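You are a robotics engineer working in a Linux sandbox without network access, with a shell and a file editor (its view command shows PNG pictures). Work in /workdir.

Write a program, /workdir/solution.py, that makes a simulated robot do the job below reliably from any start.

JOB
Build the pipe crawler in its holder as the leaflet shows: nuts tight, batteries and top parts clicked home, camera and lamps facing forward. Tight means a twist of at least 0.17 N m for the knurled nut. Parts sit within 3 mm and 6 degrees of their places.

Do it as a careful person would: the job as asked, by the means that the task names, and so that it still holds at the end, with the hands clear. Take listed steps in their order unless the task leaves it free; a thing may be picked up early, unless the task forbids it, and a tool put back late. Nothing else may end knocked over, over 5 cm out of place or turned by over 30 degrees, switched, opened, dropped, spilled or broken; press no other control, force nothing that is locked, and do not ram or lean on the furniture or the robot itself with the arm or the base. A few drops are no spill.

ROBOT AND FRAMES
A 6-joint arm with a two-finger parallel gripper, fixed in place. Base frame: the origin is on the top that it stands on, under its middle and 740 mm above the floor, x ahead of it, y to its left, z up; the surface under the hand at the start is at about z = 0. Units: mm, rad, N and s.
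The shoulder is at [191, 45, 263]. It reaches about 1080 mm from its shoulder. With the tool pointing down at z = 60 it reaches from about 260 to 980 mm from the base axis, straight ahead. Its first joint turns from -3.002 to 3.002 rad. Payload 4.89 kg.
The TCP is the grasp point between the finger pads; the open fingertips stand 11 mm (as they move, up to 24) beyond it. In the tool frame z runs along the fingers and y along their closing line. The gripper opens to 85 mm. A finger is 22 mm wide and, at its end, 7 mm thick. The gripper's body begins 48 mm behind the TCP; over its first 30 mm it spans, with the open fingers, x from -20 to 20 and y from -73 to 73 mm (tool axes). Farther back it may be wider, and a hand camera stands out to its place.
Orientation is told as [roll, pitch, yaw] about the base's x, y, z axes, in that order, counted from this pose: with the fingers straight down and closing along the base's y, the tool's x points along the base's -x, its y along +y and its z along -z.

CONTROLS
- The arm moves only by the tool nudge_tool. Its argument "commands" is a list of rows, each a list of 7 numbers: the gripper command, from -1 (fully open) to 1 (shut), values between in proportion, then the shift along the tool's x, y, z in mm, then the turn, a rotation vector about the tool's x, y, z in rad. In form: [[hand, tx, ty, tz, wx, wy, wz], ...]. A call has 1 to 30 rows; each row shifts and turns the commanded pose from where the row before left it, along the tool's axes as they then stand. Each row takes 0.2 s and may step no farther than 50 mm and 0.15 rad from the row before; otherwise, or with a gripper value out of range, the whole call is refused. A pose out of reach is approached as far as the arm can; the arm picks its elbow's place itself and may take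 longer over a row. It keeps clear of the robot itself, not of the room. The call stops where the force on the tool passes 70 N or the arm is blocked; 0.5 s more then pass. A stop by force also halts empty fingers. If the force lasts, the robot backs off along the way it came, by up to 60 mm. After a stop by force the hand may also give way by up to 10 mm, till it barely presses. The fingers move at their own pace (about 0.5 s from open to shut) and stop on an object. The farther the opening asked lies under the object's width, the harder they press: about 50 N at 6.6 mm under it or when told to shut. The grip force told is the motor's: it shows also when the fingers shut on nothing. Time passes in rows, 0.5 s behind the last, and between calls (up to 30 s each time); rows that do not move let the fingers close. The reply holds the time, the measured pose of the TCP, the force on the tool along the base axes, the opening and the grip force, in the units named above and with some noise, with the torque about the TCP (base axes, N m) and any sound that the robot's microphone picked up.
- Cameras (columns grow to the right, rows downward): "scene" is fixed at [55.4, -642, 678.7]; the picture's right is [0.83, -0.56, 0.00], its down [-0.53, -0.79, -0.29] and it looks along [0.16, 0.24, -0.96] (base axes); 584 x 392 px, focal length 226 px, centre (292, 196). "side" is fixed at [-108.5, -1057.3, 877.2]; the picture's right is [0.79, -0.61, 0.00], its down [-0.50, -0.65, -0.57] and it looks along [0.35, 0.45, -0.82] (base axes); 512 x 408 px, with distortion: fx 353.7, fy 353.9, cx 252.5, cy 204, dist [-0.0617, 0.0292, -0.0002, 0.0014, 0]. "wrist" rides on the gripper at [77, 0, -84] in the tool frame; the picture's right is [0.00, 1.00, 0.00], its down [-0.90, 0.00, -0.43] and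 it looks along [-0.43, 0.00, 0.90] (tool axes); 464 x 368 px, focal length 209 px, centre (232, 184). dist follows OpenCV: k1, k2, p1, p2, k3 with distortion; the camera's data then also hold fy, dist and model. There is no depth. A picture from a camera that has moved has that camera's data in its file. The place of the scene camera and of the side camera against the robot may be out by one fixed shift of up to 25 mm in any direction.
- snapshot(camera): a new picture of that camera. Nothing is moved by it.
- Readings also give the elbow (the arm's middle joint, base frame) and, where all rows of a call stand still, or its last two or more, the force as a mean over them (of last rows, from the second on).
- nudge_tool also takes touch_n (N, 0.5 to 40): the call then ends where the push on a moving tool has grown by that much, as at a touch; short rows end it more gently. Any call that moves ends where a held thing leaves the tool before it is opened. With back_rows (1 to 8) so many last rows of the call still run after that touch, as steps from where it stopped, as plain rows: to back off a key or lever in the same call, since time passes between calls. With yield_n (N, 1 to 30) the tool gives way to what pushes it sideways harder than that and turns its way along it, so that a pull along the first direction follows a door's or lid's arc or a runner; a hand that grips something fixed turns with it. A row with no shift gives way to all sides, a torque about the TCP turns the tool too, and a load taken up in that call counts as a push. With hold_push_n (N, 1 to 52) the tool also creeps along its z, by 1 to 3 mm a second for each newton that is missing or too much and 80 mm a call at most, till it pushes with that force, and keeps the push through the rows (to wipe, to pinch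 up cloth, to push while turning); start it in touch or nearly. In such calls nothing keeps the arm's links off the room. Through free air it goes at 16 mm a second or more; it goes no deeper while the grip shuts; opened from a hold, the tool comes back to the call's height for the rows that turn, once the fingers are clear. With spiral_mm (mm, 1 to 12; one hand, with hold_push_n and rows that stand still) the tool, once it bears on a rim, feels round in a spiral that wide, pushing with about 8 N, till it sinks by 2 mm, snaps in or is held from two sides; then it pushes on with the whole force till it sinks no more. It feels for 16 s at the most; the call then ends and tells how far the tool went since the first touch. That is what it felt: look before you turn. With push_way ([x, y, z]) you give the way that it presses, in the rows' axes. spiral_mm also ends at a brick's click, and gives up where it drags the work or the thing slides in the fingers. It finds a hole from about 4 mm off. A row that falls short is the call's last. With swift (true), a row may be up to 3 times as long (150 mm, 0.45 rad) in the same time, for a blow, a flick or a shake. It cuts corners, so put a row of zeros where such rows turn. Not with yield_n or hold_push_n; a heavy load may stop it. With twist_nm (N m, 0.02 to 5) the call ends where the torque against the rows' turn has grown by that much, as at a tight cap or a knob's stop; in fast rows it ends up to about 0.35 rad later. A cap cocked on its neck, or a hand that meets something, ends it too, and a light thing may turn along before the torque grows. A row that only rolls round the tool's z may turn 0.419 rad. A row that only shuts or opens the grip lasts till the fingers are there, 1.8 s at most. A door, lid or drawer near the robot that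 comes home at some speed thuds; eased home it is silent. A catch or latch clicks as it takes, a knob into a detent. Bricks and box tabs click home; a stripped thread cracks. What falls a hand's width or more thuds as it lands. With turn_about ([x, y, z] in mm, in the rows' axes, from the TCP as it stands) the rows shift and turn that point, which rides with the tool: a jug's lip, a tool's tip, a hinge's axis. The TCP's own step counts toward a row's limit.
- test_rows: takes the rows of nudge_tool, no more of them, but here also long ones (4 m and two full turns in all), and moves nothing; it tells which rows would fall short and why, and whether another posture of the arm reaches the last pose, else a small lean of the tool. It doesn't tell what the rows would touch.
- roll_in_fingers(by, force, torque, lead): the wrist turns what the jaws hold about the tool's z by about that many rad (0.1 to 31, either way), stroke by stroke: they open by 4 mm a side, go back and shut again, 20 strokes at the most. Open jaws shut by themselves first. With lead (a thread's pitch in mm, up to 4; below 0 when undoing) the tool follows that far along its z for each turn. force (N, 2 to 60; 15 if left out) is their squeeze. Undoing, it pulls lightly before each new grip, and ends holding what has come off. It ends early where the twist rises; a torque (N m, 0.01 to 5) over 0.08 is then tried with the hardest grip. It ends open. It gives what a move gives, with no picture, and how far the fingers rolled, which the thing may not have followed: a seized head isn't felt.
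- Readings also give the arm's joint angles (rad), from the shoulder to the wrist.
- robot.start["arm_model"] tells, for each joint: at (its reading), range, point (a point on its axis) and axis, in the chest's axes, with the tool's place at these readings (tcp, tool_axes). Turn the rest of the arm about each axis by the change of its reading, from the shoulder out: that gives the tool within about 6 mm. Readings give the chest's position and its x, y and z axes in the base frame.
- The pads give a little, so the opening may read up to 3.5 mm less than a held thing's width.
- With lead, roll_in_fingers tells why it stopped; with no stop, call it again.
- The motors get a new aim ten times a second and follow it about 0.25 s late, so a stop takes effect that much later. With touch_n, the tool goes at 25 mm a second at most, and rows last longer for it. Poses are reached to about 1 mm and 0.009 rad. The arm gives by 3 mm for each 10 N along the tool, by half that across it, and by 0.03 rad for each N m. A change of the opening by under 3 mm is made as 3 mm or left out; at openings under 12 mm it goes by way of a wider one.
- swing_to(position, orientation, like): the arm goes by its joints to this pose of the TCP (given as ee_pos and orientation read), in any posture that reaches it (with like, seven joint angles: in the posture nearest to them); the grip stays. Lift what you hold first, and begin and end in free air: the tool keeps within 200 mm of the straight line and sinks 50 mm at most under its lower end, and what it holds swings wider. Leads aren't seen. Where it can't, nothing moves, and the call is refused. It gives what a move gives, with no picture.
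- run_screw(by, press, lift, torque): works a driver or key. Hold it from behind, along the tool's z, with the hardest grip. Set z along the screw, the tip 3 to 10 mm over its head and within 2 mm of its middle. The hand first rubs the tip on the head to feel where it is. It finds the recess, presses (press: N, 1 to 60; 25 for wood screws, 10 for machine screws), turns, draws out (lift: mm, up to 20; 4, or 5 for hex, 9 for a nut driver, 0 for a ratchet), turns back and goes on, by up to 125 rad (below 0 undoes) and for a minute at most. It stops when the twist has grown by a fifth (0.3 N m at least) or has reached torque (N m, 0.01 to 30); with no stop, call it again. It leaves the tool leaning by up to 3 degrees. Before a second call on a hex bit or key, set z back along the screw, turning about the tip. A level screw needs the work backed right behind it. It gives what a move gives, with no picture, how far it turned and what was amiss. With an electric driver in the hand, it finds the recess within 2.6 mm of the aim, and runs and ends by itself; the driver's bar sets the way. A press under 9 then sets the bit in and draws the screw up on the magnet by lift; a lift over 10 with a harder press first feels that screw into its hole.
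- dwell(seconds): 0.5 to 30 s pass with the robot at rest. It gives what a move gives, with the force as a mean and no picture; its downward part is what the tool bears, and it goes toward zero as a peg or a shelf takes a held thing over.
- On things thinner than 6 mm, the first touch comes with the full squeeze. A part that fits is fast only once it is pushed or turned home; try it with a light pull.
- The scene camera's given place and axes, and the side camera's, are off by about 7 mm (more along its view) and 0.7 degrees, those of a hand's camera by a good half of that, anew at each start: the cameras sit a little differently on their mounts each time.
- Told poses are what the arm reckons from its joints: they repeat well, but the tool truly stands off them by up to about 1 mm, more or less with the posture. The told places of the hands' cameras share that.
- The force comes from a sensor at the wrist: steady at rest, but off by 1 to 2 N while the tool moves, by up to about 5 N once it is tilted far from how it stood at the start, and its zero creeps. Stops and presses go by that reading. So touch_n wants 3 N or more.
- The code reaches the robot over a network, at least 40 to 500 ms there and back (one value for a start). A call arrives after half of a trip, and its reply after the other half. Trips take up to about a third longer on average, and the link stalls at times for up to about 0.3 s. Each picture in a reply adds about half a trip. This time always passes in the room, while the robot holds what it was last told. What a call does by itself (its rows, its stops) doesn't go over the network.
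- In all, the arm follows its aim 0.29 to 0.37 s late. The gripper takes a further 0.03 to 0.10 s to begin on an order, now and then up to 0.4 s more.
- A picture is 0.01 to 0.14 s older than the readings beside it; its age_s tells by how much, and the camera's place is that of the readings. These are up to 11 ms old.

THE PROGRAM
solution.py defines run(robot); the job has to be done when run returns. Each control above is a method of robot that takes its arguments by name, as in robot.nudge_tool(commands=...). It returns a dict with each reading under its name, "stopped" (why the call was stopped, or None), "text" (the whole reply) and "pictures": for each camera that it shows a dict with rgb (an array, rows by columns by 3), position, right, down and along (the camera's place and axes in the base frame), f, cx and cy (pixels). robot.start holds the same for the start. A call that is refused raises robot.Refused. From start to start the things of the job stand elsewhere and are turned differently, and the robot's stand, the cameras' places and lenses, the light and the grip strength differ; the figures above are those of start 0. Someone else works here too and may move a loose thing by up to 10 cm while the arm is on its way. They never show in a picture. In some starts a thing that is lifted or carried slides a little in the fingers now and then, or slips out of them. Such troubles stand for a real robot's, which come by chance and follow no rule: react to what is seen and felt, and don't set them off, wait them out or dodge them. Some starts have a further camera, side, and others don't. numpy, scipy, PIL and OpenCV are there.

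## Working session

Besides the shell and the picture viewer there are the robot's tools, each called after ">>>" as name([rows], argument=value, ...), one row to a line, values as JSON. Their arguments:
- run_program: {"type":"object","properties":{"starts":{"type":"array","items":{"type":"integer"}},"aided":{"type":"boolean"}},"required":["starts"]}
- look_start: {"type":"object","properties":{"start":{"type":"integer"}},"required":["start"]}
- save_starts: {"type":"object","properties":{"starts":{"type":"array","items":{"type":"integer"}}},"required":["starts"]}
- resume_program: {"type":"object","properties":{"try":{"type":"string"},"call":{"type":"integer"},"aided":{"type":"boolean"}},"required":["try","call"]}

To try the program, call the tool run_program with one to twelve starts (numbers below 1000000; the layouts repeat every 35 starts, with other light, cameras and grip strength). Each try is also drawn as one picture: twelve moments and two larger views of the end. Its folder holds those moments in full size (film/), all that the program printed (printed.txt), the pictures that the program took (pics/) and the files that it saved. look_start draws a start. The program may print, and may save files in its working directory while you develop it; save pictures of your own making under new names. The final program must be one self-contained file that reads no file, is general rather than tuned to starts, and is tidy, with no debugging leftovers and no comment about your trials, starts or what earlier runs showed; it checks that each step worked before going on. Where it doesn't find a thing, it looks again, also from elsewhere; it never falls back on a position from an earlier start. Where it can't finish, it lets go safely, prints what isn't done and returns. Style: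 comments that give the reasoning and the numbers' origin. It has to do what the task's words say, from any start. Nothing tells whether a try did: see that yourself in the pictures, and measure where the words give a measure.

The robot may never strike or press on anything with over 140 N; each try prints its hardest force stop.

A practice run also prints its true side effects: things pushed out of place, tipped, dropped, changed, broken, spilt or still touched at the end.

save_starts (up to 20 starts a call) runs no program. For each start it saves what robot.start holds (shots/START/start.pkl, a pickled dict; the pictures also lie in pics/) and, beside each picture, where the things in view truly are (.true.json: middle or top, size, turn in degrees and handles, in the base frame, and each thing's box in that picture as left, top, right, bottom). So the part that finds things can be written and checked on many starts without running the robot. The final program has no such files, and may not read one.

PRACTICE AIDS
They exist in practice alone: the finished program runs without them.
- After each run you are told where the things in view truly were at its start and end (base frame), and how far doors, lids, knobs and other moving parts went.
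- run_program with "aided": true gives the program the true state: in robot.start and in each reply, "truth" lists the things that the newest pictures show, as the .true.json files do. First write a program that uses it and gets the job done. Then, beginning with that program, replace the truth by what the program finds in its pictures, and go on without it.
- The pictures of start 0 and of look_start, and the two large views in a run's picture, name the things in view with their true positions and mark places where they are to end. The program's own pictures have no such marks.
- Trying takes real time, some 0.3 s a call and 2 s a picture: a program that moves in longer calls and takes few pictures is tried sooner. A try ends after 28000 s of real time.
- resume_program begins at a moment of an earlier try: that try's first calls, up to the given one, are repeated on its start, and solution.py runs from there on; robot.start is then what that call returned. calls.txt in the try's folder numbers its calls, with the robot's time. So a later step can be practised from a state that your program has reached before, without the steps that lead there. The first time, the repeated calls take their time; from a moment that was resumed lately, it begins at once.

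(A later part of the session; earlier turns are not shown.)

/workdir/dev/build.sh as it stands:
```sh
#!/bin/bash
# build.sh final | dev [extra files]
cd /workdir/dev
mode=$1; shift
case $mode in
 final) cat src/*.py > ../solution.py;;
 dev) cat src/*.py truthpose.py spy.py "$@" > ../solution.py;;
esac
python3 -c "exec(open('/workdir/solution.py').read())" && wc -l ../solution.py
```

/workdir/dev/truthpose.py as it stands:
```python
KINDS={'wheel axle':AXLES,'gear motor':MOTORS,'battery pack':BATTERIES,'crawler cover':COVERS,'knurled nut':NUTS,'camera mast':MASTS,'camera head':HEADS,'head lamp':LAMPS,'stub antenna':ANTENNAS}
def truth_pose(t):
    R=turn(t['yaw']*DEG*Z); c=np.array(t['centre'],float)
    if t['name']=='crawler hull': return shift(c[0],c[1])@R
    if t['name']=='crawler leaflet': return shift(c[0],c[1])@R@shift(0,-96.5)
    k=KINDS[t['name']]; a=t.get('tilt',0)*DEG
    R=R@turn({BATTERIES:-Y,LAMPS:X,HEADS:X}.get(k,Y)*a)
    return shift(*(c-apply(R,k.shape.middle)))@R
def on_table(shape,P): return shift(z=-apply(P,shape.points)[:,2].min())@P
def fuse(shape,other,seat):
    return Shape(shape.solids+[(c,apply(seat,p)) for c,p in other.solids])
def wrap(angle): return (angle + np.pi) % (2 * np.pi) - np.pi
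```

View /workdir/dev/view433.png

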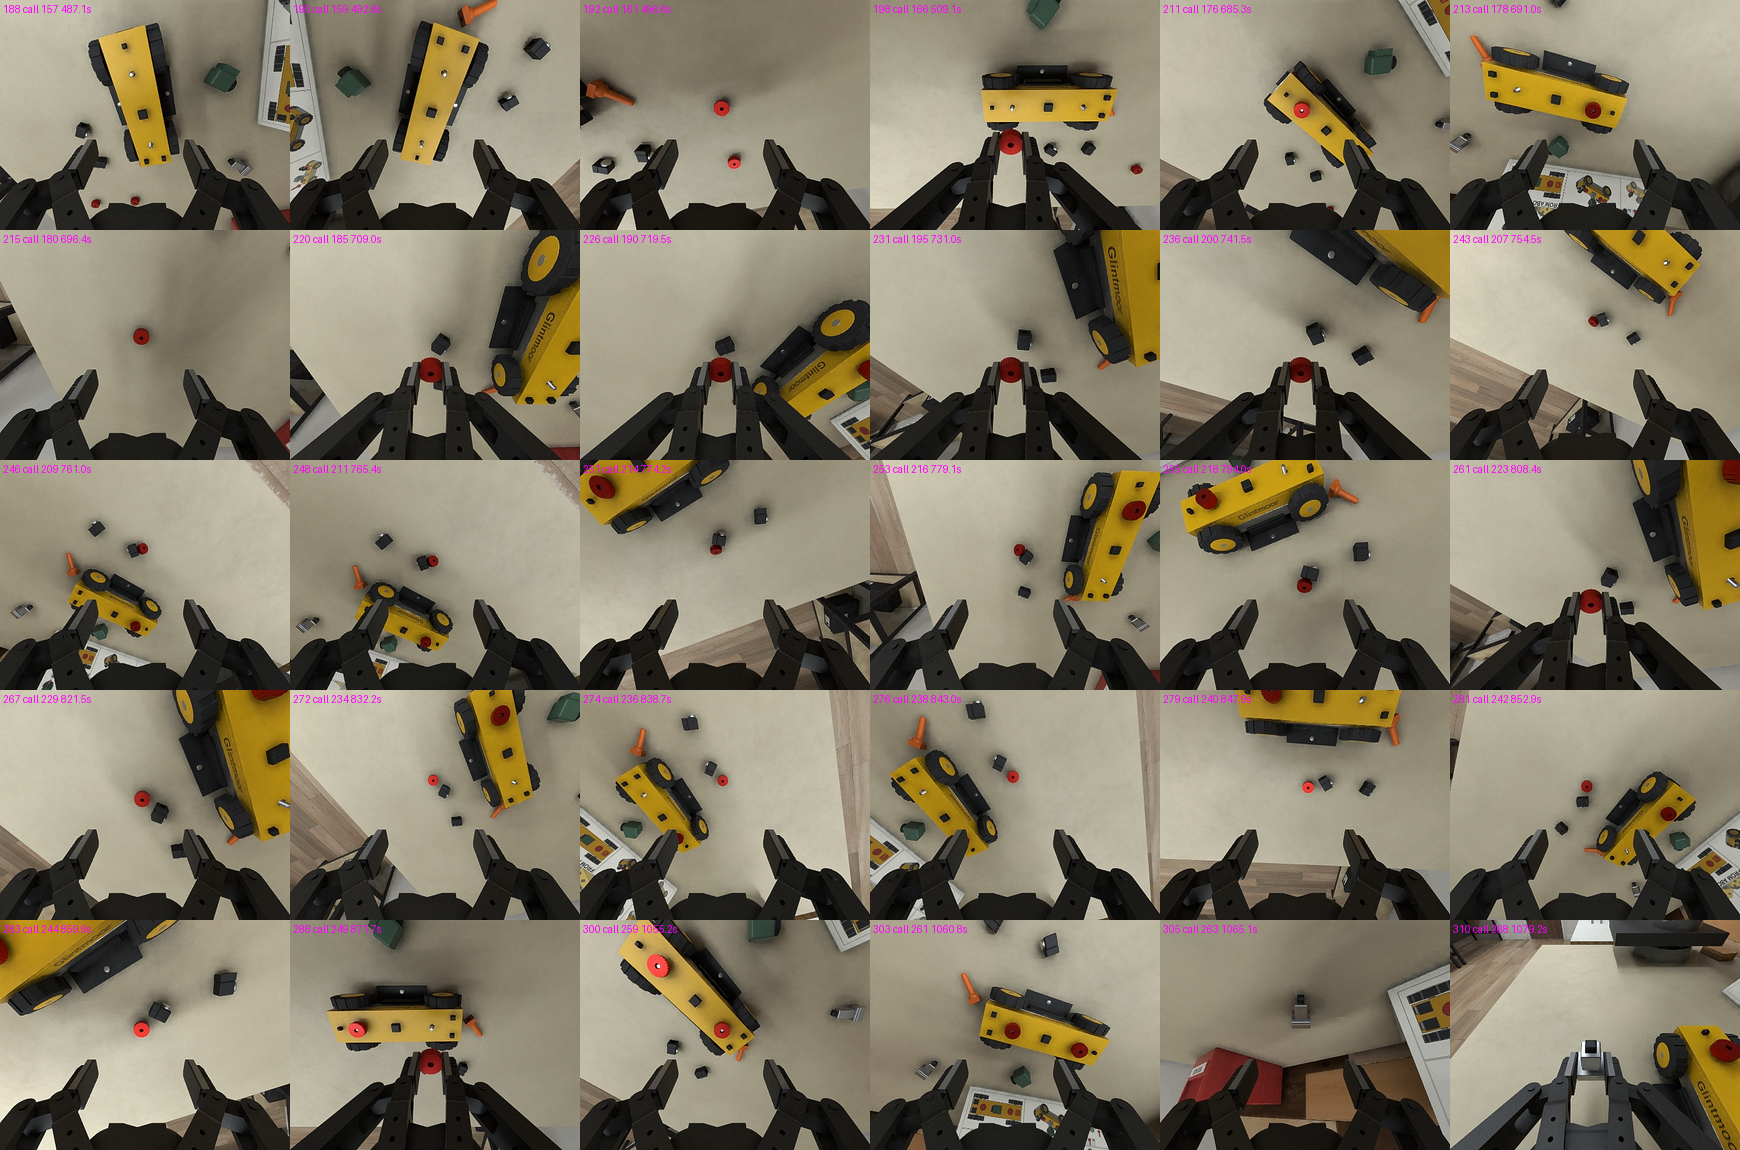

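View /workdir/dev/view432.png

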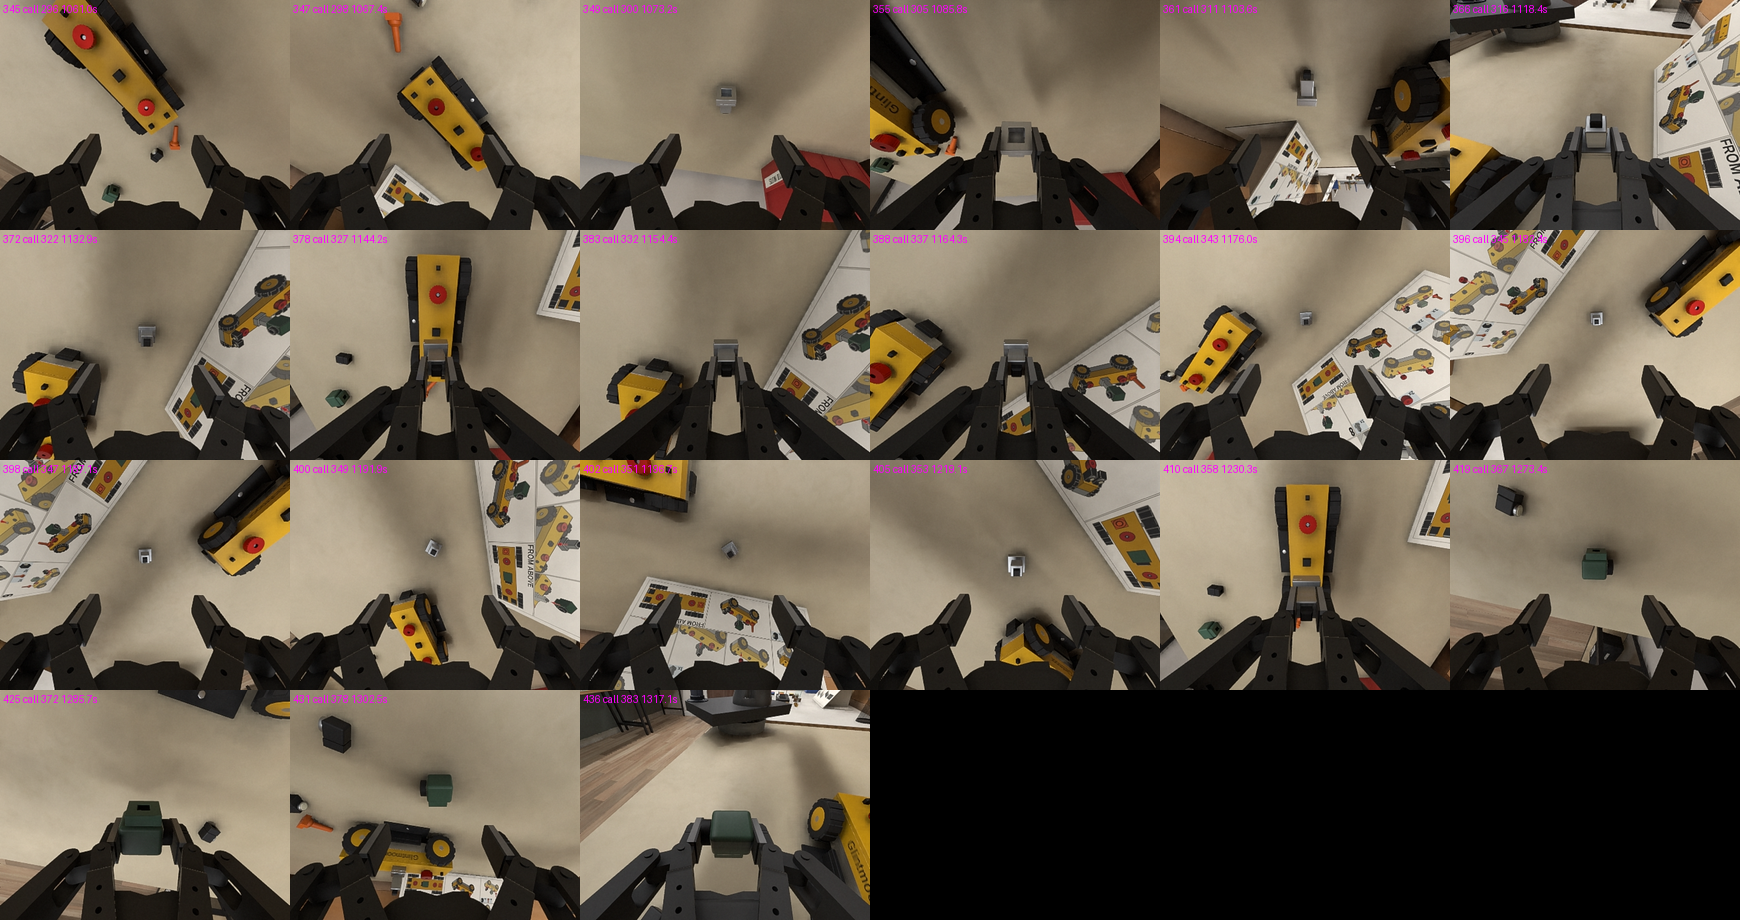

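```bash
cd /workdir/dev; ./build.sh dev; sed -n 60,140p spy.py; sed -n 1470,1590p final_030.py
```

```text
2034 ../solution.py
    pickle.dump(dict(start=robot.start, pics=LOG), open('pics.pkl', 'wb'))
_best = Search.best
def _logged(self, shape, *a, **k):
    m = _best(self, shape, *a, **k); CTX.setdefault('scores', []).append(m); return m
Search.best = _logged
def verdict():
    T = {}
    for t in CTX['seen'][-400:]:
        T[t.get('id') or (t['name'], tuple(np.round(np.array(t['centre']) / 20)))] = t
    ts = [t for p in LOG[-3:] for t in p['truth'] or []]
    hull = [t for t in CTX['seen'] if t['name'] == 'crawler hull']
    if not hull: return
    H, out = truth_pose(hull[-1]), []
    for kind, seat in STEPS:
        c = [t for t in ts if KINDS.get(t['name']) is kind]
        if not c: continue
        m = apply(H @ seat, kind.shape.middle); t = min(c, key=lambda t: np.linalg.norm(t['centre'] - m)); d = (t['centre'] - m) @ H[:3, :3]
        yaw = min(abs(wrap((t['yaw'] - hull[-1]['yaw']) * DEG + 2 * np.pi * k / len(kind.twins))) for k in range(len(kind.twins))) / DEG
        out.append(f"{kind.name.split()[-1]} {np.hypot(*d[:2]):.1f}/{d[2]:.1f}/{t.get('tilt', 0) * (kind is not AXLES)}/{yaw * (kind is not NUTS):.0f}")
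    _print('verdict xy/z/tilt/yaw', 'hull z', hull[-1]['centre'][2], *out, file=_out, flush=True)
def scores(n): out = [round(float(m.score), 2) for m in CTX.get('scores', [])[-n:]]; CTX['scores'] = []; return out
def hull_err(s):
    t = [t for t in CTX['seen'] if t['name'] == 'crawler hull']
    return dpose(truth_pose(t[-1]), s.crawler.pose) if t else s.crawler.pose[:3, 3]
traced('find_hull', lambda s, o, c: (scores(9), hull_err(s)))
traced('find_surroundings', lambda s, o, c: (scores(9), [apply(inverse(s.crawler.pose), t.pose[:3, 3])[:2].round() for t in s.plan.fixed[1:]]))
traced('calibrate', lambda s, o, c, *a: (dpose(np.eye(4), s.camera_error), 'hull', hull_err(s)))
def _named(s, o, c, v, parts):
    if not parts: return ()
    sc = {m.pose.tobytes(): m.score for m in CTX['scores'] if m.pose is not None}; CTX['scores'] = []
    errs = [(p, terr(p.kind, p.pose, CTX['seen'])) for p in parts]
    return len(v), *[f"{p.kind.name.split()[-1]} {sc.get(p.pose.tobytes(), 0) if p.pose is not None else 0:.2f}" + f' ({e})' * ('!!' in e or e == 'None') for p, e in errs]
traced('name_parts', _named)
traced('locate', lambda s, o, c, p, *l: (p.kind.name, scores(2), o, terr(p.kind, p.pose)))
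traced('study', lambda s, o, c, p, place, r: (p.kind.name, place.round(), scores(5), terr(p.kind, o.pose)))
traced('find', lambda s, o, c, p: (p.kind.name, terr(p.kind, p.pose), p.middle.round()))
traced('take', lambda s, o, c, m: ('move' if m.seat is None else 'seat', 'LODGED' * m.lodged, 'gap', s.hand.gap, 'of', m.grasp.width, 'play %.0f' % m.grasp.play * bool(m.grasp.play > 0), 'r %.0f' % s.arm.polar(m.source[:3, 3])[0], 'DARING' * s.plan.daring))
def _carry(s, o, c, p, m):
    d = distance(o.grasp.tool, m.grasp.tool); held = s.hand.pose @ inverse(o.grasp.tool); e = terr(p.kind, held)
    return ('SLID %.0f' % d if d else '', e)
traced('carry', _carry); traced('set_down'); traced('fit_in'); traced('inspect'); traced('recover', lambda *a: ())
traced('measure_crawler', lambda s, o, c, *a: (dpose(c, s.crawler.pose),)); traced('rake', lambda *a: ())
def _seat(s, o, c, p, views, others):
    k, pose = p.kind, p.pose; t = Thing(k.shape, pose); q = fit(t, views, IN_SEAT, others); return k.name, len(views), f'{q:.2f}', o, dpose(pose, t.pose), terr(k, pose)
traced('in_seat', _seat); traced('check_seat', lambda s, o, c, p: (p.kind.name, o, *((scores(1), terr(p.kind, p.pose)) if not o else ())))
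_clasp = Hand.clasp
def _clasp2(self):
    out = _clasp(self); print(f'   #{self.robot.n} clasp gap {self.gap} lean {np.arccos(-self.pose[2, 2].clip(-1, 1)) / DEG:.0f} force {self.reply["finger_force"]}'); return out
Hand.clasp = _clasp2
_touch = Hand.touch
def _touch2(self, pose):
    CTX['end'] = shift(z=SLIDE / 2 if any('fit_in' in t for t in CTX['tag']) else SLIDE + 2) @ pose; return _touch(self, pose)
Hand.touch = _touch2
            views += self.look_from(above @ turn(side * lean * DEG * X) @ frame(side * Y, -Z, np.zeros(3))
                                    for side in BOTH for lean in (-20, 20))
            search = Search(views, self.plan.things(), on_bench=False)
            leaflet = best_of(search.best(LEAFLET, poses, 380, 20) for poses in (places[:5], places[5:]))
            if leaflet.score > LIKELY:
                break
        if leaflet.score < FAINT:
            raise Impasse("the leaflet is nowhere to be seen")
        if apply(inverse(hull), leaflet.pose[:3, 3])[1] < 0:
            self.crawler.pose = hull @ turn(np.pi * Z)
        self.plan.fixed.append(Thing(LEAFLET, leaflet.pose))
        bins = ranked(Search(views, self.plan.things(), on_bench=False).upright(BIN, self.work, 900, 2), FAINT)
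        self.plan.fixed += [Thing(WALL, leaflet.pose), *[Thing(BIN, match.pose) for match in bins[:1]]]
        self.plan.clutter = PART_HEIGHT

    def calibrate(self):
        """Finds the hull's exact pose and the camera's true place on the hand together."""
        for away in (120, 160, 140):
            views = self.look_round(self.work + HULL_TOP * Z, away, 4)
            share, pose, error = calibrated(self.crawler.pose, views)
            if share > 0.5:
                self.crawler.pose, self.camera_error = pose, error
                return
        raise Impasse("the hull can't be measured")

    def name_parts(self, views, parts):
        """Shares out the matches, the clearest first: a motor's black side would also pass for a lamp.

        Two like parts that lie close show as one patch; the second shows once the first is known.
        """
        for _ in range(3):
            missing = collections.Counter(part.kind for part in parts if part.pose is None)
            search = Search(views, self.plan.things())
            offers = [(match, kind) for kind, count in missing.items()
                      for match in ranked(search.near(kind, self.work, 650, count + 3), LIKELY)]
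            for match, kind in sorted(offers, key=lambda offer: -offer[0].score):
                part = next((part for part in parts if part.kind is kind and part.pose is None), None)
                if part and not any(Thing(kind.shape, match.pose).overlaps(thing) for thing in self.plan.things()):
                    part.pose = match.pose
            if not offers:
                return

    # ----------------------------------------------------------------------------- single parts

    def search_for(self, part, views):
        """A like part that is fitted already counts as one of its own, so that it isn't taken for this one."""
        fitted = [piece for piece in self.plan.pieces() if piece.kind is part.kind]
        return Search(views, self.plan.things(part) + fitted)

    def locate(self, part, least, margin):
        """Measures the part from where the hand is; tells whether it scores that much.

        A reading other than the expected one has to be better by the margin.
        """
        def doubt(pose):
            return margin / 2 * (angle_between(pose, part.pose) > 1 and not stands(pose))

        search, poses = self.search_for(part, [self.look()]), [part.pose]
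        if len(part.kind.twins) == 1:
            # Only a lens or a peg tells its front from its back, and it would fit either way round.
            # So once it stands, this look, the closest, decides between the two without favour.
            poses.append(part.pose @ turn(np.pi * Z))
        expected, other = search.best(part.shape, poses, 8, 2, doubt=doubt), search.at(part.kind, part.middle)
        match = other if other.score > max(LIKELY, expected.score + margin) else expected
        if match.score < LIKELY:
            # Bright metal takes on the colours round it, but keeps its edges.
            outline = Thing(part.shape, part.pose)
            match = best_of([match, Match(fit(outline, search.views, others=search.others), outline.pose)])
        if match.score > least:
            part.pose = match.pose
        return match.score > least

    def study(self, part, place, reach):
        """The best Match about a place, from close by and from three sides."""
        search = self.search_for(part, self.look_round(place, 70 + reach, 3))
        match = best_of(search.near(part.kind, place, reach, 2))
        if match.score < CERTAIN:
            leaning = search.anyhow(part.kind, place, reach)
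            match = leaning if leaning.score > match.score + 2 * SCATTER else match
        return match

    def follow_others(self, views):
        """A part that falls may knock others away. Those that no longer show in their places are sought anew."""
        moved = []
        for part in self.plan.loose:
            if part.pose is not None:
                search = Search(views, self.plan.things(part))
                seeing = [view for view in views if search.shown(part, view) > 0.7]
                if seeing and search.likeness(part, seeing, shifts_within(8, 2)).max() < ABSENT:
                    part.lose(part.middle)
                    moved.append(part)
        self.name_parts(views, moved)

    def leads(self, part):
        """Places at which a lost part may be, each with a reach: ever farther from where it last was."""
        def likeliest(views, around, reach):
            self.follow_others(views)
            search = self.search_for(part, views)
            seeds = search.seeds(part.shape, around, reach, 5, (part.shape.radius / 2, COVER_TOP))
            return [(seed, 60) for seed in sorted(seeds, key=lambda seed: -search.at(part.kind, seed).score)[:2]]

        if part.last_place is not None:
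            yield from likeliest(self.look_round(part.last_place * (1, 1, 0), 230, 2), part.last_place, 260)
        for side in BOTH:
            yield apply(self.crawler.pose, np.array([side * STUD_X, 0, HULL_TOP])), 110
        for facing in (None, unit(self.work)):
            yield from likeliest(self.sweep(facing), self.work, 750)

    def find(self, part):
        """Looks for a part that is lost."""
        best = NO_MATCH
        for place, reach in self.leads(part):
            best = best_of([best, self.study(part, place, reach)])
            if best.score > LIKELY:
                break
        if best.score < FAINT:
            raise Impasse(f"the {part.kind.name} is nowhere to be seen")
        part.pose = best.pose


# -------------------------------------------------------------------------------------- the job
```

>>> run_program(starts=[432,433], aided=true)

```text
start 432: the program ran to its end; ended at 1464 s after 434 calls; force stops 0; side effects: none; picture: runs/035_start432/film.png
truly, at the start (base frame, mm): wheel axle middle [498.0, -308.0, 33.0], turned 42.0 degrees; wheel axle middle [312.0, -1.0, 33.0], turned -70.0 degrees; gear motor middle [644.0, -112.0, 19.0], turned 159.0 degrees; crawler cover middle [848.0, -204.0, 18.0], turned 116.0 degrees; battery pack middle [612.0, -381.0, 12.0], turned -32.0 degrees; knurled nut middle [756.0, -679.0, 8.0], turned 31.0 degrees; battery pack middle [459.0, -146.0, 12.0], turned 69.0 degrees; knurled nut middle [830.0, -407.0, 8.0], turned -65.0 degrees; camera mast middle [905.0, -531.0, 12.0], turned -26.0 degrees; camera head middle [598.0, -599.0, 16.0], turned -30.0 degrees; head lamp middle [710.0, -444.0, 10.0], turned 146.0 degrees; head lamp middle [996.0,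 -483.0, 10.0], turned -62.0 degrees; stub antenna middle [748.0, -387.0, 8.0], turned 94.0 degrees; crawler hull middle [629.0, -247.0, 52.0], turned -45.0 degrees
truly, at the end (base frame, mm): wheel axle middle [574.0, -191.0, 38.0], turned 135.0 degrees; wheel axle middle [685.0, -305.0, 38.0], turned -45.0 degrees; gear motor middle [630.0, -248.0, 46.0], turned -45.0 degrees; crawler cover middle [629.0, -248.0, 61.0], turned -45.0 degrees; battery pack middle [656.0, -274.0, 46.0], turned -46.0 degrees; knurled nut middle [672.0, -290.0, 78.0], turned 16.0 degrees; battery pack middle [604.0, -221.0, 46.0], turned 134.0 degrees; knurled nut middle [588.0, -205.0, 78.0], turned -142.0 degrees; camera mast middle [629.0, -248.0, 95.0], turned -45.0 degrees; camera head middle [631.0, -250.0, 131.0], turned -45.0 degrees; head lamp middle [685.0, -327.0, 85.0], turned -46.0 degrees; head lamp middle [708.0, -305.0, 85.0], turned -46.0 degrees; stub antenna middle [563.0, -181.0, 99.0], turned 135.0 degrees; crawler hull middle [630.0, -248.0, 52.0], turned -45.0 degrees; crawler leaflet middle [687.0, 134.0, 133.0], turned -46.0 degrees
antenna: it slipped from the grip
the crawler is built
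cpu 128 pics 95

start 433: the program ran to its end; ended at 1320 s after 362 calls; force stops 0; side effects: none; picture: runs/035_start433/film.png
truly, at the start (base frame, mm): wheel axle middle [614.0, -384.0, 33.0], turned -47.0 degrees; wheel axle middle [547.0, -242.0, 33.0], turned 76.0 degrees; gear motor middle [381.0, -58.0, 19.0], turned -36.0 degrees; crawler cover middle [936.0, -130.0, 18.0], turned 17.0 degrees; battery pack middle [399.0, -341.0, 12.0], turned 52.0 degrees; knurled nut middle [927.0, -229.0, 8.0], turned -120.0 degrees; battery pack middle [326.0, -350.0, 12.0], turned -165.0 degrees; knurled nut middle [912.0, -350.0, 8.0], turned -52.0 degrees; camera mast middle [840.0, 61.0, 12.0], turned -125.0 degrees; camera head middle [611.0, 17.0, 16.0], turned 53.0 degrees; head lamp middle [659.0, -274.0, 10.0], turned 55.0 degrees; head lamp middle [756.0, -273.0, 10.0], turned -20.0 degrees; stub antenna middle [774.0, -158.0, 8.0], turned -50.0 degrees; crawler leaflet middle [517.0, 184.0, 133.0], turned 3.0 degrees
truly, at the end (base frame, mm): wheel axle middle [700.0, -129.0, 38.0], turned 1.0 degrees; wheel axle middle [542.0, -132.0, 38.0], turned -179.0 degrees; gear motor middle [620.0, -130.0, 46.0], turned -179.0 degrees; crawler cover middle [620.0, -131.0, 61.0], turned 1.0 degrees; battery pack middle [583.0, -130.0, 46.0], turned 1.0 degrees; knurled nut middle [560.0, -131.0, 78.0], turned -170.0 degrees; battery pack middle [657.0, -129.0, 46.0], turned 1.0 degrees; knurled nut middle [680.0, -129.0, 78.0], turned -51.0 degrees; camera mast middle [620.0, -131.0, 95.0], turned -89.0 degrees; camera head middle [622.0, -131.0, 131.0], turned 1.0 degrees; head lamp middle [716.0, -113.0, 85.0], turned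 1.0 degrees; head lamp middle [716.0, -145.0, 85.0], turned 1.0 degrees; stub antenna middle [526.0, -132.0, 99.0], turned 1.0 degrees; crawler hull middle [620.0, -130.0, 52.0], turned 1.0 degrees; crawler leaflet middle [517.0, 184.0, 133.0], turned 3.0 degrees
the crawler is built
cpu 125 pics 85
```

```bash
cd /workdir/dev; ./build.sh final; rm -f log.txt ../log.txt; md5sum ../solution.py final_030.py; grep -n "name_parts\|head lamp" ../runs/035_start433/log.txt | cut -c1-420 | head; sed -n '/^class Search/,/^def corridor/p' ../solution.py
```

```text
1910 ../solution.py
776370380615d72e8eca0fc111074087  ../solution.py
776370380615d72e8eca0fc111074087  final_030.py
4:#34 t=70 name_parts 7 axle 0.77 axle 0.00 (None) motor 0.68 pack 0.64 pack 0.62 cover 0.87 nut 0.83 nut 0.81 mast 0.69 head 0.79 antenna 0.75 lamp 0.80 lamp 0.00 (None) cpu 39
5:#50 t=140 name_parts 7 axle 0.00 axle 0.73 motor 0.00 pack 0.00 pack 0.00 cover 0.00 nut 0.00 nut 0.00 mast 0.00 head 0.00 antenna 0.00 lamp 0.00 lamp 0.67 cpu 8
129:#299 t=1138 locate head lamp [0.82, 0.82] True err [0.3 0.6 0.2] 0deg tilt 90/90 z 10 
133:#310 t=1173 locate head lamp [0.81, 0.78] True err [ 0.2  0.3 -0.1] 1deg tilt 0/0 z 14 
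140:#322 t=1212 locate head lamp [0.81, 0.81] True err [ 1.2 -0.3  0.3] 0deg tilt 90/90 z 10 
141:#324 t=1221 locate head lamp [0.73, 0.73] True err [0.7 0.2 0.3] 0deg tilt 90/90 z 10 
145:#335 t=1249 locate head lamp [0.82, 0.82] True err [ 1.  -0.3 -0. ] 0deg tilt 90/90 z 10 
149:#346 t=1279 locate head lamp [0.8, 0.77] True err [ 1.3 -0.  -0.1] 0deg tilt 0/0 z 14 
164:#362 t=1320 in_seat head lamp 3 0.74 True [-0.1 -0.4 -0.6] [-1.1  1.4 -1.2] err [ 0.4 -0.6  0.6] 0deg tilt 0/0 z 85 
165:#362 t=1320 in_seat head lamp 3 0.74 True [-0.1 -0.  -0.6] [-0.3  1.1  1.3] err [-0.1 -0.6  0.8] 0deg tilt 0/0 z 85 
class Search:
    """Looks for shapes in some views, among the things that are already known."""

    def __init__(self, views, others, on_bench=True):
        self.views, self.others, self.on_bench = views, others, on_bench
        self.known = {view: view.known(others) for view in views}

    def likeness(self, thing, views, shifts=NO_SHIFT, count=400):
        """For each shift of the thing: how well its colours fill its outline, less how far they spill over.

        A rim that is neither bench nor a known thing counts as half a spill: that rules out the floor.
        The tenth of a view that the sums start from drags a mostly hidden thing down.
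        """
        filled, seen, spilt, seen_round = np.array([[0], [0.1], [0.05], [0.1]]) * np.ones(len(shifts))
        for view in views:
            points, colours, inside = view.samples(thing, count)
            agrees, strange, telling = view.tell(points + shifts[:, None], colours, self.known[view])
            body, rim = [cells / max(cells.sum(), 1) for cells in (inside, ~inside)]
            filled += agrees @ body
            seen += telling @ body
            spilt += np.maximum(agrees, strange * self.on_bench / 2) @ rim
            seen_round += telling @ rim
        return filled / seen - spilt / seen_round

    def shown(self, thing, view, shifts=NO_SHIFT):
        """The share of the thing on which the view can tell."""
        points, colours, inside = view.samples(thing)
        return view.tell(points + shifts[:, None], colours, self.known[view])[2][:, inside].mean()

    def seeds(self, shape, around, reach, count, heights):
        """The points within reach of a place at which a patch of the shape's colour and size stands out most."""
        steps = np.arange(-reach - 3 * shape.radius, reach + 3 * shape.radius, shape.radius / 8)
        peaks = []
        for height in heights:
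            points = np.concatenate(np.meshgrid(around[0] + steps, around[1] + steps, height), axis=-1)
            sums = np.zeros((*points.shape[:2], 2), np.float32)
            for view in self.views:
                agrees, _, telling = np.max([view.tell(points, colour, self.known[view])
                                             for colour in shape.main_colours], axis=0)
                nearness = 300 / np.linalg.norm(points - view.eye, axis=-1, keepdims=True)
                sums += np.dstack([agrees, telling]) * nearness ** 4
            narrow, wide = [cv2.GaussianBlur(sums, (0, 0), width) for width in (3, 8)]
            patch = narrow[..., 0] / (narrow[..., 1] + wide[..., 1] / 5 + 1e-3) - wide[..., 0] / (wide[..., 1] + 1e-3)
            tops = ((patch == cv2.dilate(patch, np.ones((9, 9)))) & (patch > 0.04)
                    & (np.linalg.norm(points[..., :2] - around[:2], axis=-1) < reach))
            peaks += zip(patch[tops], points[tops])
        seeds = []
        for _, point in sorted(peaks, key=lambda peak: -peak[0]):
            if len(seeds) < count and all(np.linalg.norm(point - seed) > shape.radius for seed in seeds):
                seeds.append(point)
        return seeds

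    def fits_in(self, thing):
        return not any(thing.overlaps(other) for other in self.others if isinstance(other, Part))

    def bears(self, thing):
        """Whether the table or a known thing holds it up, to within the 5 mm that a fit may be out."""
        lowest = apply(thing.pose, thing.shape.points)[:, 2].min()
        skin = apply(thing.pose, lattice(box(*zip(thing.shape.low, thing.shape.high)), 6))
        return lowest > -5 and (lowest < 5 or any(other.clearance(skin).min() < 5 for other in self.others))

    def best(self, shape, poses, span, step, slack=ON_TABLE, doubt=lambda pose: 0):
        """The Match that explains the views best, among these poses shifted by up to span."""
        if not self.views:
            return NO_MATCH
        coarse, fine = [shifts_within(*sizes, slack is ANYHOW) for sizes in ((span, step), (0.7 * step, step / 3))]
        first = Thing(shape, poses[0])
        away = {view: np.linalg.norm(first.middle - view.eye) for view in self.views}
        merit = {view: self.shown(first, view, coarse) / away[view] for view in self.views}
        views = [view for view in sorted(merit, key=merit.get)[-3:] if merit[view] >= max(merit.values()) / 2]
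        for shifts in (coarse, fine):
            scores = [self.likeness(Thing(shape, pose), views, shifts) - doubt(pose) for pose in poses]
            rough = ranked((Match(row.max(), shift(*shifts[row.argmax()]) @ pose)
                            for row, pose in zip(scores, poses)), -np.inf)
            poses = [match.pose for match in rough[:50]]
        reach = max(3, *[step / 2 * view.focal / away[view] for view in views])
        found, tried = [], []
        for score, pose in rough:
            if len(tried) < 12 and score > max(0.1, rough[0].score - 0.15) and all(
                    angle_between(pose, other) > 0.6 for other in tried):
                tried.append(pose)
                thing = Thing(shape, pose)
                share = fit(thing, views, slack, others=self.others, reaches=np.geomspace(reach, 1.5, 5))
                likeness = self.likeness(thing, views, count=1600)[0]
                if self.fits_in(thing) and (slack is not ANYHOW or self.bears(thing)):
                    found.append(Match((2 * likeness + share) / 3 - doubt(pose), thing.pose))
        return best_of(found)

    def upright(self, shape, around, reach, count):
        """Matches of a long thing that stands on the table and looks the same from both ends."""
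        turns = [turn(yaw * DEG * Z) for yaw in range(0, 180, 9)]
        return [self.best(shape, [shift(*seed[:2]) @ turned for turned in turns], shape.radius / 2, shape.radius / 10)
                for seed in self.seeds(shape, around, reach, count, [1.2 * shape.middle[2]])]

    def at(self, kind, place):
        """The best Match of a part that rests on the table about this place, likeliest on its usual face."""
        poses = [shift(*place[:2]) @ turn(yaw * Z) @ kind.resting(up) for up in kind.ups for yaw in kind.yaws(up)]
        return self.best(kind.shape, poses, 0.8 * kind.shape.radius, kind.shape.radius / 6,
                         doubt=lambda pose: UNUSUAL * (pose[2, :3] @ kind.ups[0] < 0.9))

    def near(self, kind, around, reach, count):
        """Matches of a part on the table, at the likeliest places within reach of a point."""
        height = 1.3 * apply(kind.resting(kind.ups[0]), kind.shape.middle)[2]
        return [self.at(kind, seed) for seed in self.seeds(kind.shape, around, reach, count, [height])]

    def anyhow(self, kind, around, reach):
        """The best Match of a part that may lean or lie on something. It takes views from several sides."""
        shape, centred = kind.shape, shift(*-kind.shape.middle)
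        poses = kind.attitudes @ centred
        match = best_of(self.best(shape, shift(*seed) @ poses, 0.6 * shape.radius, shape.radius / 5, ANYHOW)
                        for seed in self.seeds(shape, around, reach, 3, range(15, 130, 15)))
        if match.pose is not None:
            # A half turn leaves most outlines nearly as they are. What fell upright seldom ends on its head.
            flips = [match.pose @ inverse(centred) @ turn(np.pi * axis) @ centred for axis in (0 * X, X, Y, Z)]
            match = self.best(shape, flips, 8, 2, ANYHOW, doubt=lambda pose: UNUSUAL * (pose[2, 2] < -0.5))
        return match if match.pose is None else match._replace(pose=kind.plainest(match.pose))


# ------------------------------------------------------------------------------------- planning

# The tool's pose in the part's frame; the gap on the part and before; how much wider a skew may leave it.
Grasp = collections.namedtuple("Grasp", "tool width opening play", defaults=(0,))
# The part's poses before and after; its seat in the hull's frame, if it goes there; whether it is
# lodged there already and only has to go deeper; and whether it is raked along instead of lifted.
Move = collections.namedtuple("Move", "source grasp target seat lodged raked", defaults=(None, False, False))
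NO_LOAD = np.zeros((0, 4))
STAND_OFF = 85      # from here the camera has the part in full view, and the hand is above the others
TIP_ROOM = 2.5      # between fingertip and table: twice what the arm's reckoning may be out
UPRIGHT_REACH = 900     # from the first joint's axis; farther out the hand has to lean
RAKE_STROKE = 130   # from the arm's farthest reach to where the hand can point straight down
OVERHANG = 230      # how far hand and wrist may stray from the work, into a room that is unknown


def corridor(pose):
```

```bash
cd /workdir; sed -n '/^def corridor/,/^def paced/p' solution.py
```

```text
def corridor(pose):
    """The way in to a tool pose, from the stand-off; the last 15 mm go straight down."""
    return [shift(*STAND_OFF * unit(Z - pose[:3, 2])) @ pose, shift(z=15) @ pose, pose]


def load_balls(shape, grasp):
    return move_balls(inverse(grasp.tool), as_balls(lattice(box(*zip(shape.low, shape.high)), 14)))


def pad_contact(shape, tool, width):
    """The area in mm2 on which each pad bears; 0 if a wider bit of the shape is within 1 mm of them."""
    def inside(half_gap, spare):
        across, along = np.meshgrid(np.linspace(-10 - spare, 10 + spare, 11), np.linspace(-37, spare - 1, 19))
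        return [(shape.clearance(apply(tool, np.c_[across.ravel(), np.full(across.size, side * half_gap),
                                                   along.ravel() + fingertip(width)])) < 0).sum() for side in BOTH]

    return 0 if any(inside(width / 2 + 1.5, 2)) else 4 * min(inside(width / 2 - 0.9, 0))


def stands(pose):
    """Whether a part is upright within 14 degrees, which flat pads can still square up."""
    return pose[2, 2] > np.cos(14 * DEG)


def turns_needed(up):
    """How many quarter turns stand a part upright."""
    return int(round(1 - up[2]))


def strain(joints):
    """0 in a comfortable posture; more near the stand's pole, stretched, folded or twisted."""
    pan, _, elbow, _, bend, roll = joints
    return (3 * ramp(-pan, 1.5, 2) + 2 * ramp(elbow, 0.5, 0) + 3 * ramp(elbow, 2.35, 2.75)
            + ramp(abs(bend - np.pi / 2), 0.6, 1.3) + ramp(abs(roll), 1.5, 3) / 2)


def beyond(corners, points):
    """How far each point lies outside the polygon round these corners, seen from above."""
    sides = ConvexHull(np.array(corners)[:, :2], qhull_options="QJ").equations
    return (points[:, :2] @ sides[:, :2].T + sides[:, 2]).max(1)


def clearance(balls, things):
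    """The least distance between the balls and the things, up to 40 mm."""
    least = 40.0
    for thing in things:
        away = np.linalg.norm(balls[:, :3] - thing.middle, axis=1) - balls[:, 3]
        near = balls[away < thing.shape.radius + least]
        if len(near):
            least = min(least, (thing.clearance(near[:, :3]) - near[:, 3]).min())
    return least


class Planner:
    """Finds grasps, free spots and routes among the things on the table."""

    def __init__(self, arm, tool):
        self.arm = arm
        self.fixed = [Thing(STAND, np.eye(4))]
        self.crawler = Thing(HULL_IN_HOLDER)
        self.fitted = []            # the steps that are done
        self.loose = []
        self.on_table = []          # points where the table is known to be
        self.visited = [arm.origin, tool[:3, 3], tool[:3, 3] + 20 * X, tool[:3, 3] + 20 * Y]
        self.clutter = LEAFLET.high[2]      # how high the things may be that haven't been seen
        self.barred = []            # tool poses that did not work out
        self.daring = False         # whether tight and skewed grasps count too

    def things(self, without=None):
        return [thing for thing in [*self.fixed, self.crawler, *self.loose]
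                if thing is not without and thing.pose is not None]

    def pieces(self):
        """The parts that are fitted, one by one; as obstacles they belong to the crawler's shape."""
        return [Part(kind, self.crawler.pose @ seat) for kind, seat in self.fitted]

    def fix(self, part, seat):
        self.loose.remove(part)
        self.fitted.append((part.kind, seat))
        self.crawler.shape = self.crawler.shape.joined(part.shape, seat)

    def room(self, joints, gap, load=NO_LOAD, without=None):
        """How near the robot and its load come to a thing, its bulk to the table or to itself."""
        pose = self.arm.pose(joints)
        long_links, wrist = self.arm.balls(joints)
        body = move_balls(pose, BODY_BALLS)
        front = np.vstack([body, wrist])
        bulk = np.vstack([front, long_links[6:]])
        balls = np.vstack([bulk, move_balls(pose, np.vstack([finger_balls(round(gap)), load]))])
        return min(clearance(balls, self.things(without)), (bulk[:, 2] - bulk[:, 3]).min(),
                   (cdist(body[:, :3], long_links[:, :3]) - body[:, 3:] - long_links[:, 3]).min(),
                   OVERHANG - (beyond(self.on_table + self.visited, front) + front[:, 3]).max())

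    def effort(self, pose):
        """The greatest strain on the way in to a tool pose; infinite where it can't be done."""
        joints = [self.arm.solve(step) for step in corridor(pose)[::2]]
        if any(q is None for q in joints) or any(
                distance(pose, other) < 15 and angle_between(pose, other) < 0.2 for other in self.barred):
            return np.inf
        return max(strain(q) for q in joints)

    def passable(self, part, pose, grasp, margin, load_margin):
        """Whether the hand gets to the part in this pose, and away with it, with room to spare."""
        top, low, end = corridor(pose @ grasp.tool)
        load = load_balls(part.shape, grasp)
        hand = np.vstack([finger_balls(round(grasp.opening)), BODY_BALLS])
        for tool in (end, low, blend(low, top, 0.33), blend(low, top, 0.67), top):
            joints = self.arm.solve(tool)
            if (joints is None or self.room(joints, 85 if tool is top else grasp.opening, without=part) < margin
                    or clearance(move_balls(tool, hand), [Thing(part.shape, pose)]) < 0.8
                    or clearance(move_balls(tool, load), self.things(part)) < load_margin):
                return False
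        return True

    def opened(self, part, pose, grasp):
        """The grasp with the widest opening that gets through, or None."""
        # The load is taken as a box, which may well reach into a close neighbour.
        overlap = min(0, clearance(move_balls(pose @ grasp.tool, load_balls(part.shape, grasp)), self.things(part)))
        for spare, margin in [(22, 6), (12, 6)] + [(8, 2)] * self.daring:
            wide = grasp._replace(opening=min(grasp.width + grasp.play + spare, 85))
            if self.passable(part, pose, wide, margin, overlap - 8):
                return wide
        return None

    def seating(self, part, pose, seat):
        """The move that takes an upright part from above and straight to its seat, or None."""
        if not stands(pose):
            return None
        kind, goal, options = part.kind, self.crawler.pose @ seat, []
        closing, tips, width = kind.hold
        for side in BOTH:
            grasp = Grasp(frame(side * closing, -Z, tips + fingertip(width) * Z), width, width + 7)
            sources, targets = [sorted((self.effort(at @ twin @ grasp.tool), k) for k, twin
                                       in enumerate(kind.twins)) for at in (pose, goal)]
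            options += [(first + second, grasp, pose @ kind.twins[i], goal @ kind.twins[j])
                        for first, i in sources for second, j in targets[:2] if first + second < np.inf]
        for _, grasp, source, target in sorted(options, key=lambda option: option[0]):
            if self.room(self.arm.solve(target @ grasp.tool), grasp.opening, without=part) > 0.5:
                if kind.lodged(pose, goal):
                    return Move(shift(z=max(pose[2, 3] - goal[2, 3], 0)) @ target, grasp, target, seat, True)
                wide = self.opened(part, source, grasp)
                if wide:
                    return Move(source, wide, target, seat)
        return None

    def grasps(self, part, pose, new_up=None):
        """Grasps to lift the part by and set it down as it lies, or with new_up on top; best first.

        The tool leans about the line along which the pads close, so the part can be tipped by the
        difference between the lean at which it is taken and that at which it is left.
        """
        up, options = pose[2, :3], []
        skews = np.arange(-3, 4) * 11 * DEG if self.daring and new_up is None else (0,)
        new_up = part.kind.settled(pose) if new_up is None else new_up
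        for rank, (closing, middle, width) in enumerate(part.kind.grips):
            if abs(closing @ up) > (0.8 if self.daring else 0.4) or abs(closing @ new_up) > 0.25:
                continue
            corners = np.vstack([*finger_solids(width), *finger_solids(min(width + 22 + 12 * self.daring, 85))])
            for side, lean, skew in itertools.product(BOTH, np.arange(-70, 71, 7) * DEG, skews):
                line = apply(turn(skew * up), closing)
                top = unit(up - line * (line @ up))
                back = np.cos(lean) * top + np.sin(lean) * np.cross(line, top)
                if min(back @ up, back @ new_up) < np.cos(71 * DEG):
                    continue
                # The pads reach half their width past the middle, unless the table is in the way.
                tool = frame(side * line, -back, middle) @ shift(z=11 - fingertip(width))
                for way in (up, new_up):
                    lowest = (apply(tool, corners) @ way).min() - (part.shape.points @ way).min()
                    tool = shift(*unit(way - line * (line @ way)) * max(0, TIP_ROOM - lowest)) @ tool
                area = pad_contact(part.shape, tool, width) if skew == 0 else 50
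                if area >= 30:
                    cost = self.effort(pose @ tool) + 0.15 * rank + 5 * abs(skew) + 40 / area - back @ (up + new_up)
                    options.append((cost, Grasp(tool, width, 85, 20 * abs(skew))))
        for cost, grasp in sorted(options, key=lambda option: option[0]):
            grasp = cost < np.inf and self.opened(part, pose, grasp)
            if grasp:
                yield grasp

    def spots(self, part, pose):
        """A few roomy places on the table, in easy reach and near the way to the crawler."""
        polar = np.array(list(itertools.product(np.arange(400, 781, 25), np.arange(-1.7, 2.6, 0.04))))
        points = self.arm.origin * (1, 1, 0) + 30 * Z + polar[:, :1] * np.c_[
            np.cos(polar[:, 1]), np.sin(polar[:, 1]), np.zeros(len(polar))]
        points = points[beyond(self.on_table, points) < -10]
        others = [*self.things(part), Thing(FINISHED, self.crawler.pose)]
        free = np.min([thing.clearance(points) for thing in others], axis=0) - part.shape.radius / 3
        cost = cdist(points, [pose[:3, 3], self.crawler.middle]).sum(1) - 6 * np.minimum(free, 70 + part.shape.radius)
        chosen = []
        for k in np.argsort(cost):
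            if len(chosen) < 8 and free[k] > 30 and all(np.linalg.norm(points[k] - p) > 70 for p in chosen):
                chosen.append(points[k])
        return [shift(x, y) for x, y, _ in chosen]

    def landings(self, part, pose, grasp, up):
        """Moves that leave the part, held by this grasp, on a free spot with this side up; best first."""
        targets = [(0.3 * rank, spot @ turn(yaw * DEG * Z) @ part.kind.resting(up))
                   for rank, spot in enumerate(self.spots(part, pose)) for yaw in range(0, 360, 30)]
        costs = [cost + self.effort(target @ grasp.tool) + 0.1 * angle_between(target, pose)
                 for cost, target in targets]
        for k in np.argsort(costs):
            if costs[k] < np.inf and self.passable(part, targets[k][1], grasp, margin=10, load_margin=20):
                yield Move(pose, grasp, targets[k][1])

    def transfers(self, part, pose, new_up=None):
        """Moves that leave the part on a free spot, as it lies or with new_up on top; best first."""
        up = part.kind.settled(pose) if new_up is None else new_up
        for grasp in itertools.islice(self.grasps(part, pose, new_up), 6):
            yield from itertools.islice(self.landings(part, pose, grasp, up), 6)

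    def rakings(self, part):
        """Moves that draw a part along the table, toward the robot first.

        The shut fingertips go down behind it, or only behind its top: the cover's peg is 7 mm high.
        """
        fingers, pose = finger_balls(0), part.pose
        inward, heights = unit((self.arm.origin - part.middle) * (1, 1, 0)), apply(pose, part.shape.points)[:, 2]
        if heights.min() > 2:       # it lies on something
            return
        for yaw, aside, level, lean in itertools.product(sorted(range(-160, 181, 20), key=abs), (0, -0.65, 0.65),
                                                         (TIP_ROOM, heights.max() + TIP_ROOM - PEG), (0, 30, 38, 45)):
            way = apply(turn(yaw * DEG * Z), inward)
            across = np.cross(way, Z)
            tool = (shift(*part.middle[:2], level) @ shift(*aside * part.shape.radius * across)
                    @ turn(-lean * DEG * across) @ frame(across, -Z, np.zeros(3)) @ shift(-11, 0, -fingertip(0)))
            if clearance(move_balls(tool, fingers), [part]) > 0 or self.effort(tool) == np.inf:
                continue
            while clearance(move_balls(shift(*2 * way) @ tool, fingers), [part]) < TIP_ROOM - 0.1:
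                tool = shift(*-way) @ tool
            grasp = Grasp(inverse(pose) @ tool, 0, 0)
            lane = [shift(*stroke * way) @ pose for stroke in np.linspace(0, RAKE_STROKE, 5)]
            spare = min(10, clearance(move_balls(tool, load_balls(part.shape, grasp)), self.things(part)) - 1)
            if (self.effort(tool) < np.inf and beyond([self.arm.origin, *self.on_table], lane[-1][None, :3, 3]) < 20
                    and all(self.passable(part, place, grasp, 6, spare) for place in lane)):
                yield Move(pose, grasp, lane[-1], raked=True)

    def first_move(self, part, pose, seat, moves):
        """The first of this many moves that bring the part from this pose to its seat, or None."""
        if moves == 1:
            return self.seating(part, pose, seat)
        needed = turns_needed(part.kind.settled(pose))
        ups = [up for up in part.kind.ups if turns_needed(up) == needed - 1] + [None] * (moves > needed + 1)
        return next((move for up in ups for move in self.transfers(part, pose, up)
                     if self.first_move(part, move.target, seat, moves - 1)), None)

    def next_move(self, part, seat):
        """The part's next move toward its seat: with room to spare, after raking if need be; else daring."""
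        def from_pose(pose):
            least = turns_needed(part.kind.settled(pose)) + 1
            return self.first_move(part, pose, seat, least) or self.first_move(part, pose, seat, least + 1)

        self.daring = False
        move = from_pose(part.pose)
        if move is None:
            move = next((move for move in itertools.islice(self.rakings(part), 8) if from_pose(move.target)), None)
        if move is None:
            self.daring = True
            move = from_pose(part.pose)
        return move

    def move_aside(self, part):
        """A move that takes the part to a free spot, else one that rakes it away; or None."""
        for self.daring in (False, True):
            for move in self.transfers(part, part.pose):
                return move
        return next(self.rakings(part), None)

    def neighbours(self, part):
        """The loose parts that an open hand at this one may meet, the nearest first."""
        gaps = {other: other.clearance(part.middle[None])[0] - part.shape.radius
                for other in self.loose if other is not part and other.pose is not None}
        return [other for other in sorted(gaps, key=gaps.get) if gaps[other] < 73]

    def hemmed_in(self, part):
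        """Whether the finished crawler would be in the way: of the fingers, or of a wrist that has to lie low."""
        built = Thing(FINISHED, self.crawler.pose)
        near = clearance(as_balls(apply(part.pose, part.shape.points)), [built])
        far_out = self.arm.polar(part.middle)[0] > UPRIGHT_REACH
        if near <= 8 or (near >= 40 and not far_out):
            return near <= 8
        later = copy.copy(self)
        later.daring, later.crawler, later.loose = False, built, [] if far_out else self.loose
        return not any(later.grasps(part, part.pose)) and not (far_out and any(later.rakings(part)))

    def viewpoint(self, point, away, facing=None):
        """A free tool pose that points at a place from so far away, or None.

        The camera is to be on the side that facing names, if any. It leans only to gain reach.
        """
        outward = unit((point - self.arm.origin) * (1, 1, 0))
        options = []
        for lean, yaw in itertools.product((0, -15, 15, 30, 45), range(0, 360, 30)):
            pose = (shift(*point) @ turn(lean * DEG * np.cross(outward, Z)) @ turn(yaw * DEG * Z)
                    @ frame(np.cross(Z, outward), -Z, away * Z))
            joints = self.arm.solve(pose)
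            if joints is not None and pose[2, 3] > self.clutter + 30:
                wish = -outward if facing is None else facing
                options.append((strain(joints) + abs(lean) / 20 - 2 * wish @ pose[:3, 0], pose, joints))
        return next((pose for _, pose, joints in sorted(options, key=lambda option: option[0])
                     if self.room(joints, 85) > 20), None)

    def route(self, start, goal, gap, load=NO_LOAD, without=None):
        """Tool poses from these joint angles to those: straight, else by way of a raised posture.

        Away from its ends a route keeps 25 mm from everything known, if it can, and as much above
        the clutter: that clears any loose part, also one that has been moved unseen.
        """
        hand = np.vstack([finger_balls(round(gap)), load])[:, :3]

        def spare(joints):
            lowest = apply(self.arm.pose(joints), hand)[:, 2].min()
            return min(self.room(joints, gap, load, without), lowest - self.clutter)

        ends = [(self.arm.pose(joints), spare(joints)) for joints in (start, goal)]
        detours = [(0, 600), *itertools.product((0.12, 0.25, 0.45, 0.7, 1), (600, 430, 780))]
        for margin, swing, (share, radius) in itertools.product((25, 10), (0, 1), detours):
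            raised = self.arm.solve(frame(Y, -Z, (self.arm.origin[0] + radius, 0, 400)))
            raised[0] = self.arm.polar(self.on_table[0] if self.on_table else self.visited[1])[1]
            vias = [start, *[q + share * (raised - q) * (swing, 1, 1, 1, 1, 0) for q in (start, goal)], goal]
            # A step of the path shifts the hand by 30 mm or so.
            path = np.vstack([np.linspace(a, b, int(np.abs((b - a) * (30, 25, 18, 12, 12, 5)).max()) + 2)
                              for a, b in zip(vias, vias[1:])])
            if all(spare(q) >= min(margin, *[least - 3 + margin / 125 * distance(self.arm.pose(q), end)
                                             for end, least in ends]) for q in path):
                return [self.arm.pose(q) for q in path]
        raise Setback("no free route")


# --------------------------------------------------------------------------------------- moving

GIVE = np.array([0.15, 0.15, 0.3])      # mm for each N along the tool's axes, as given for the arm


def paced(poses, step=46.0):
```

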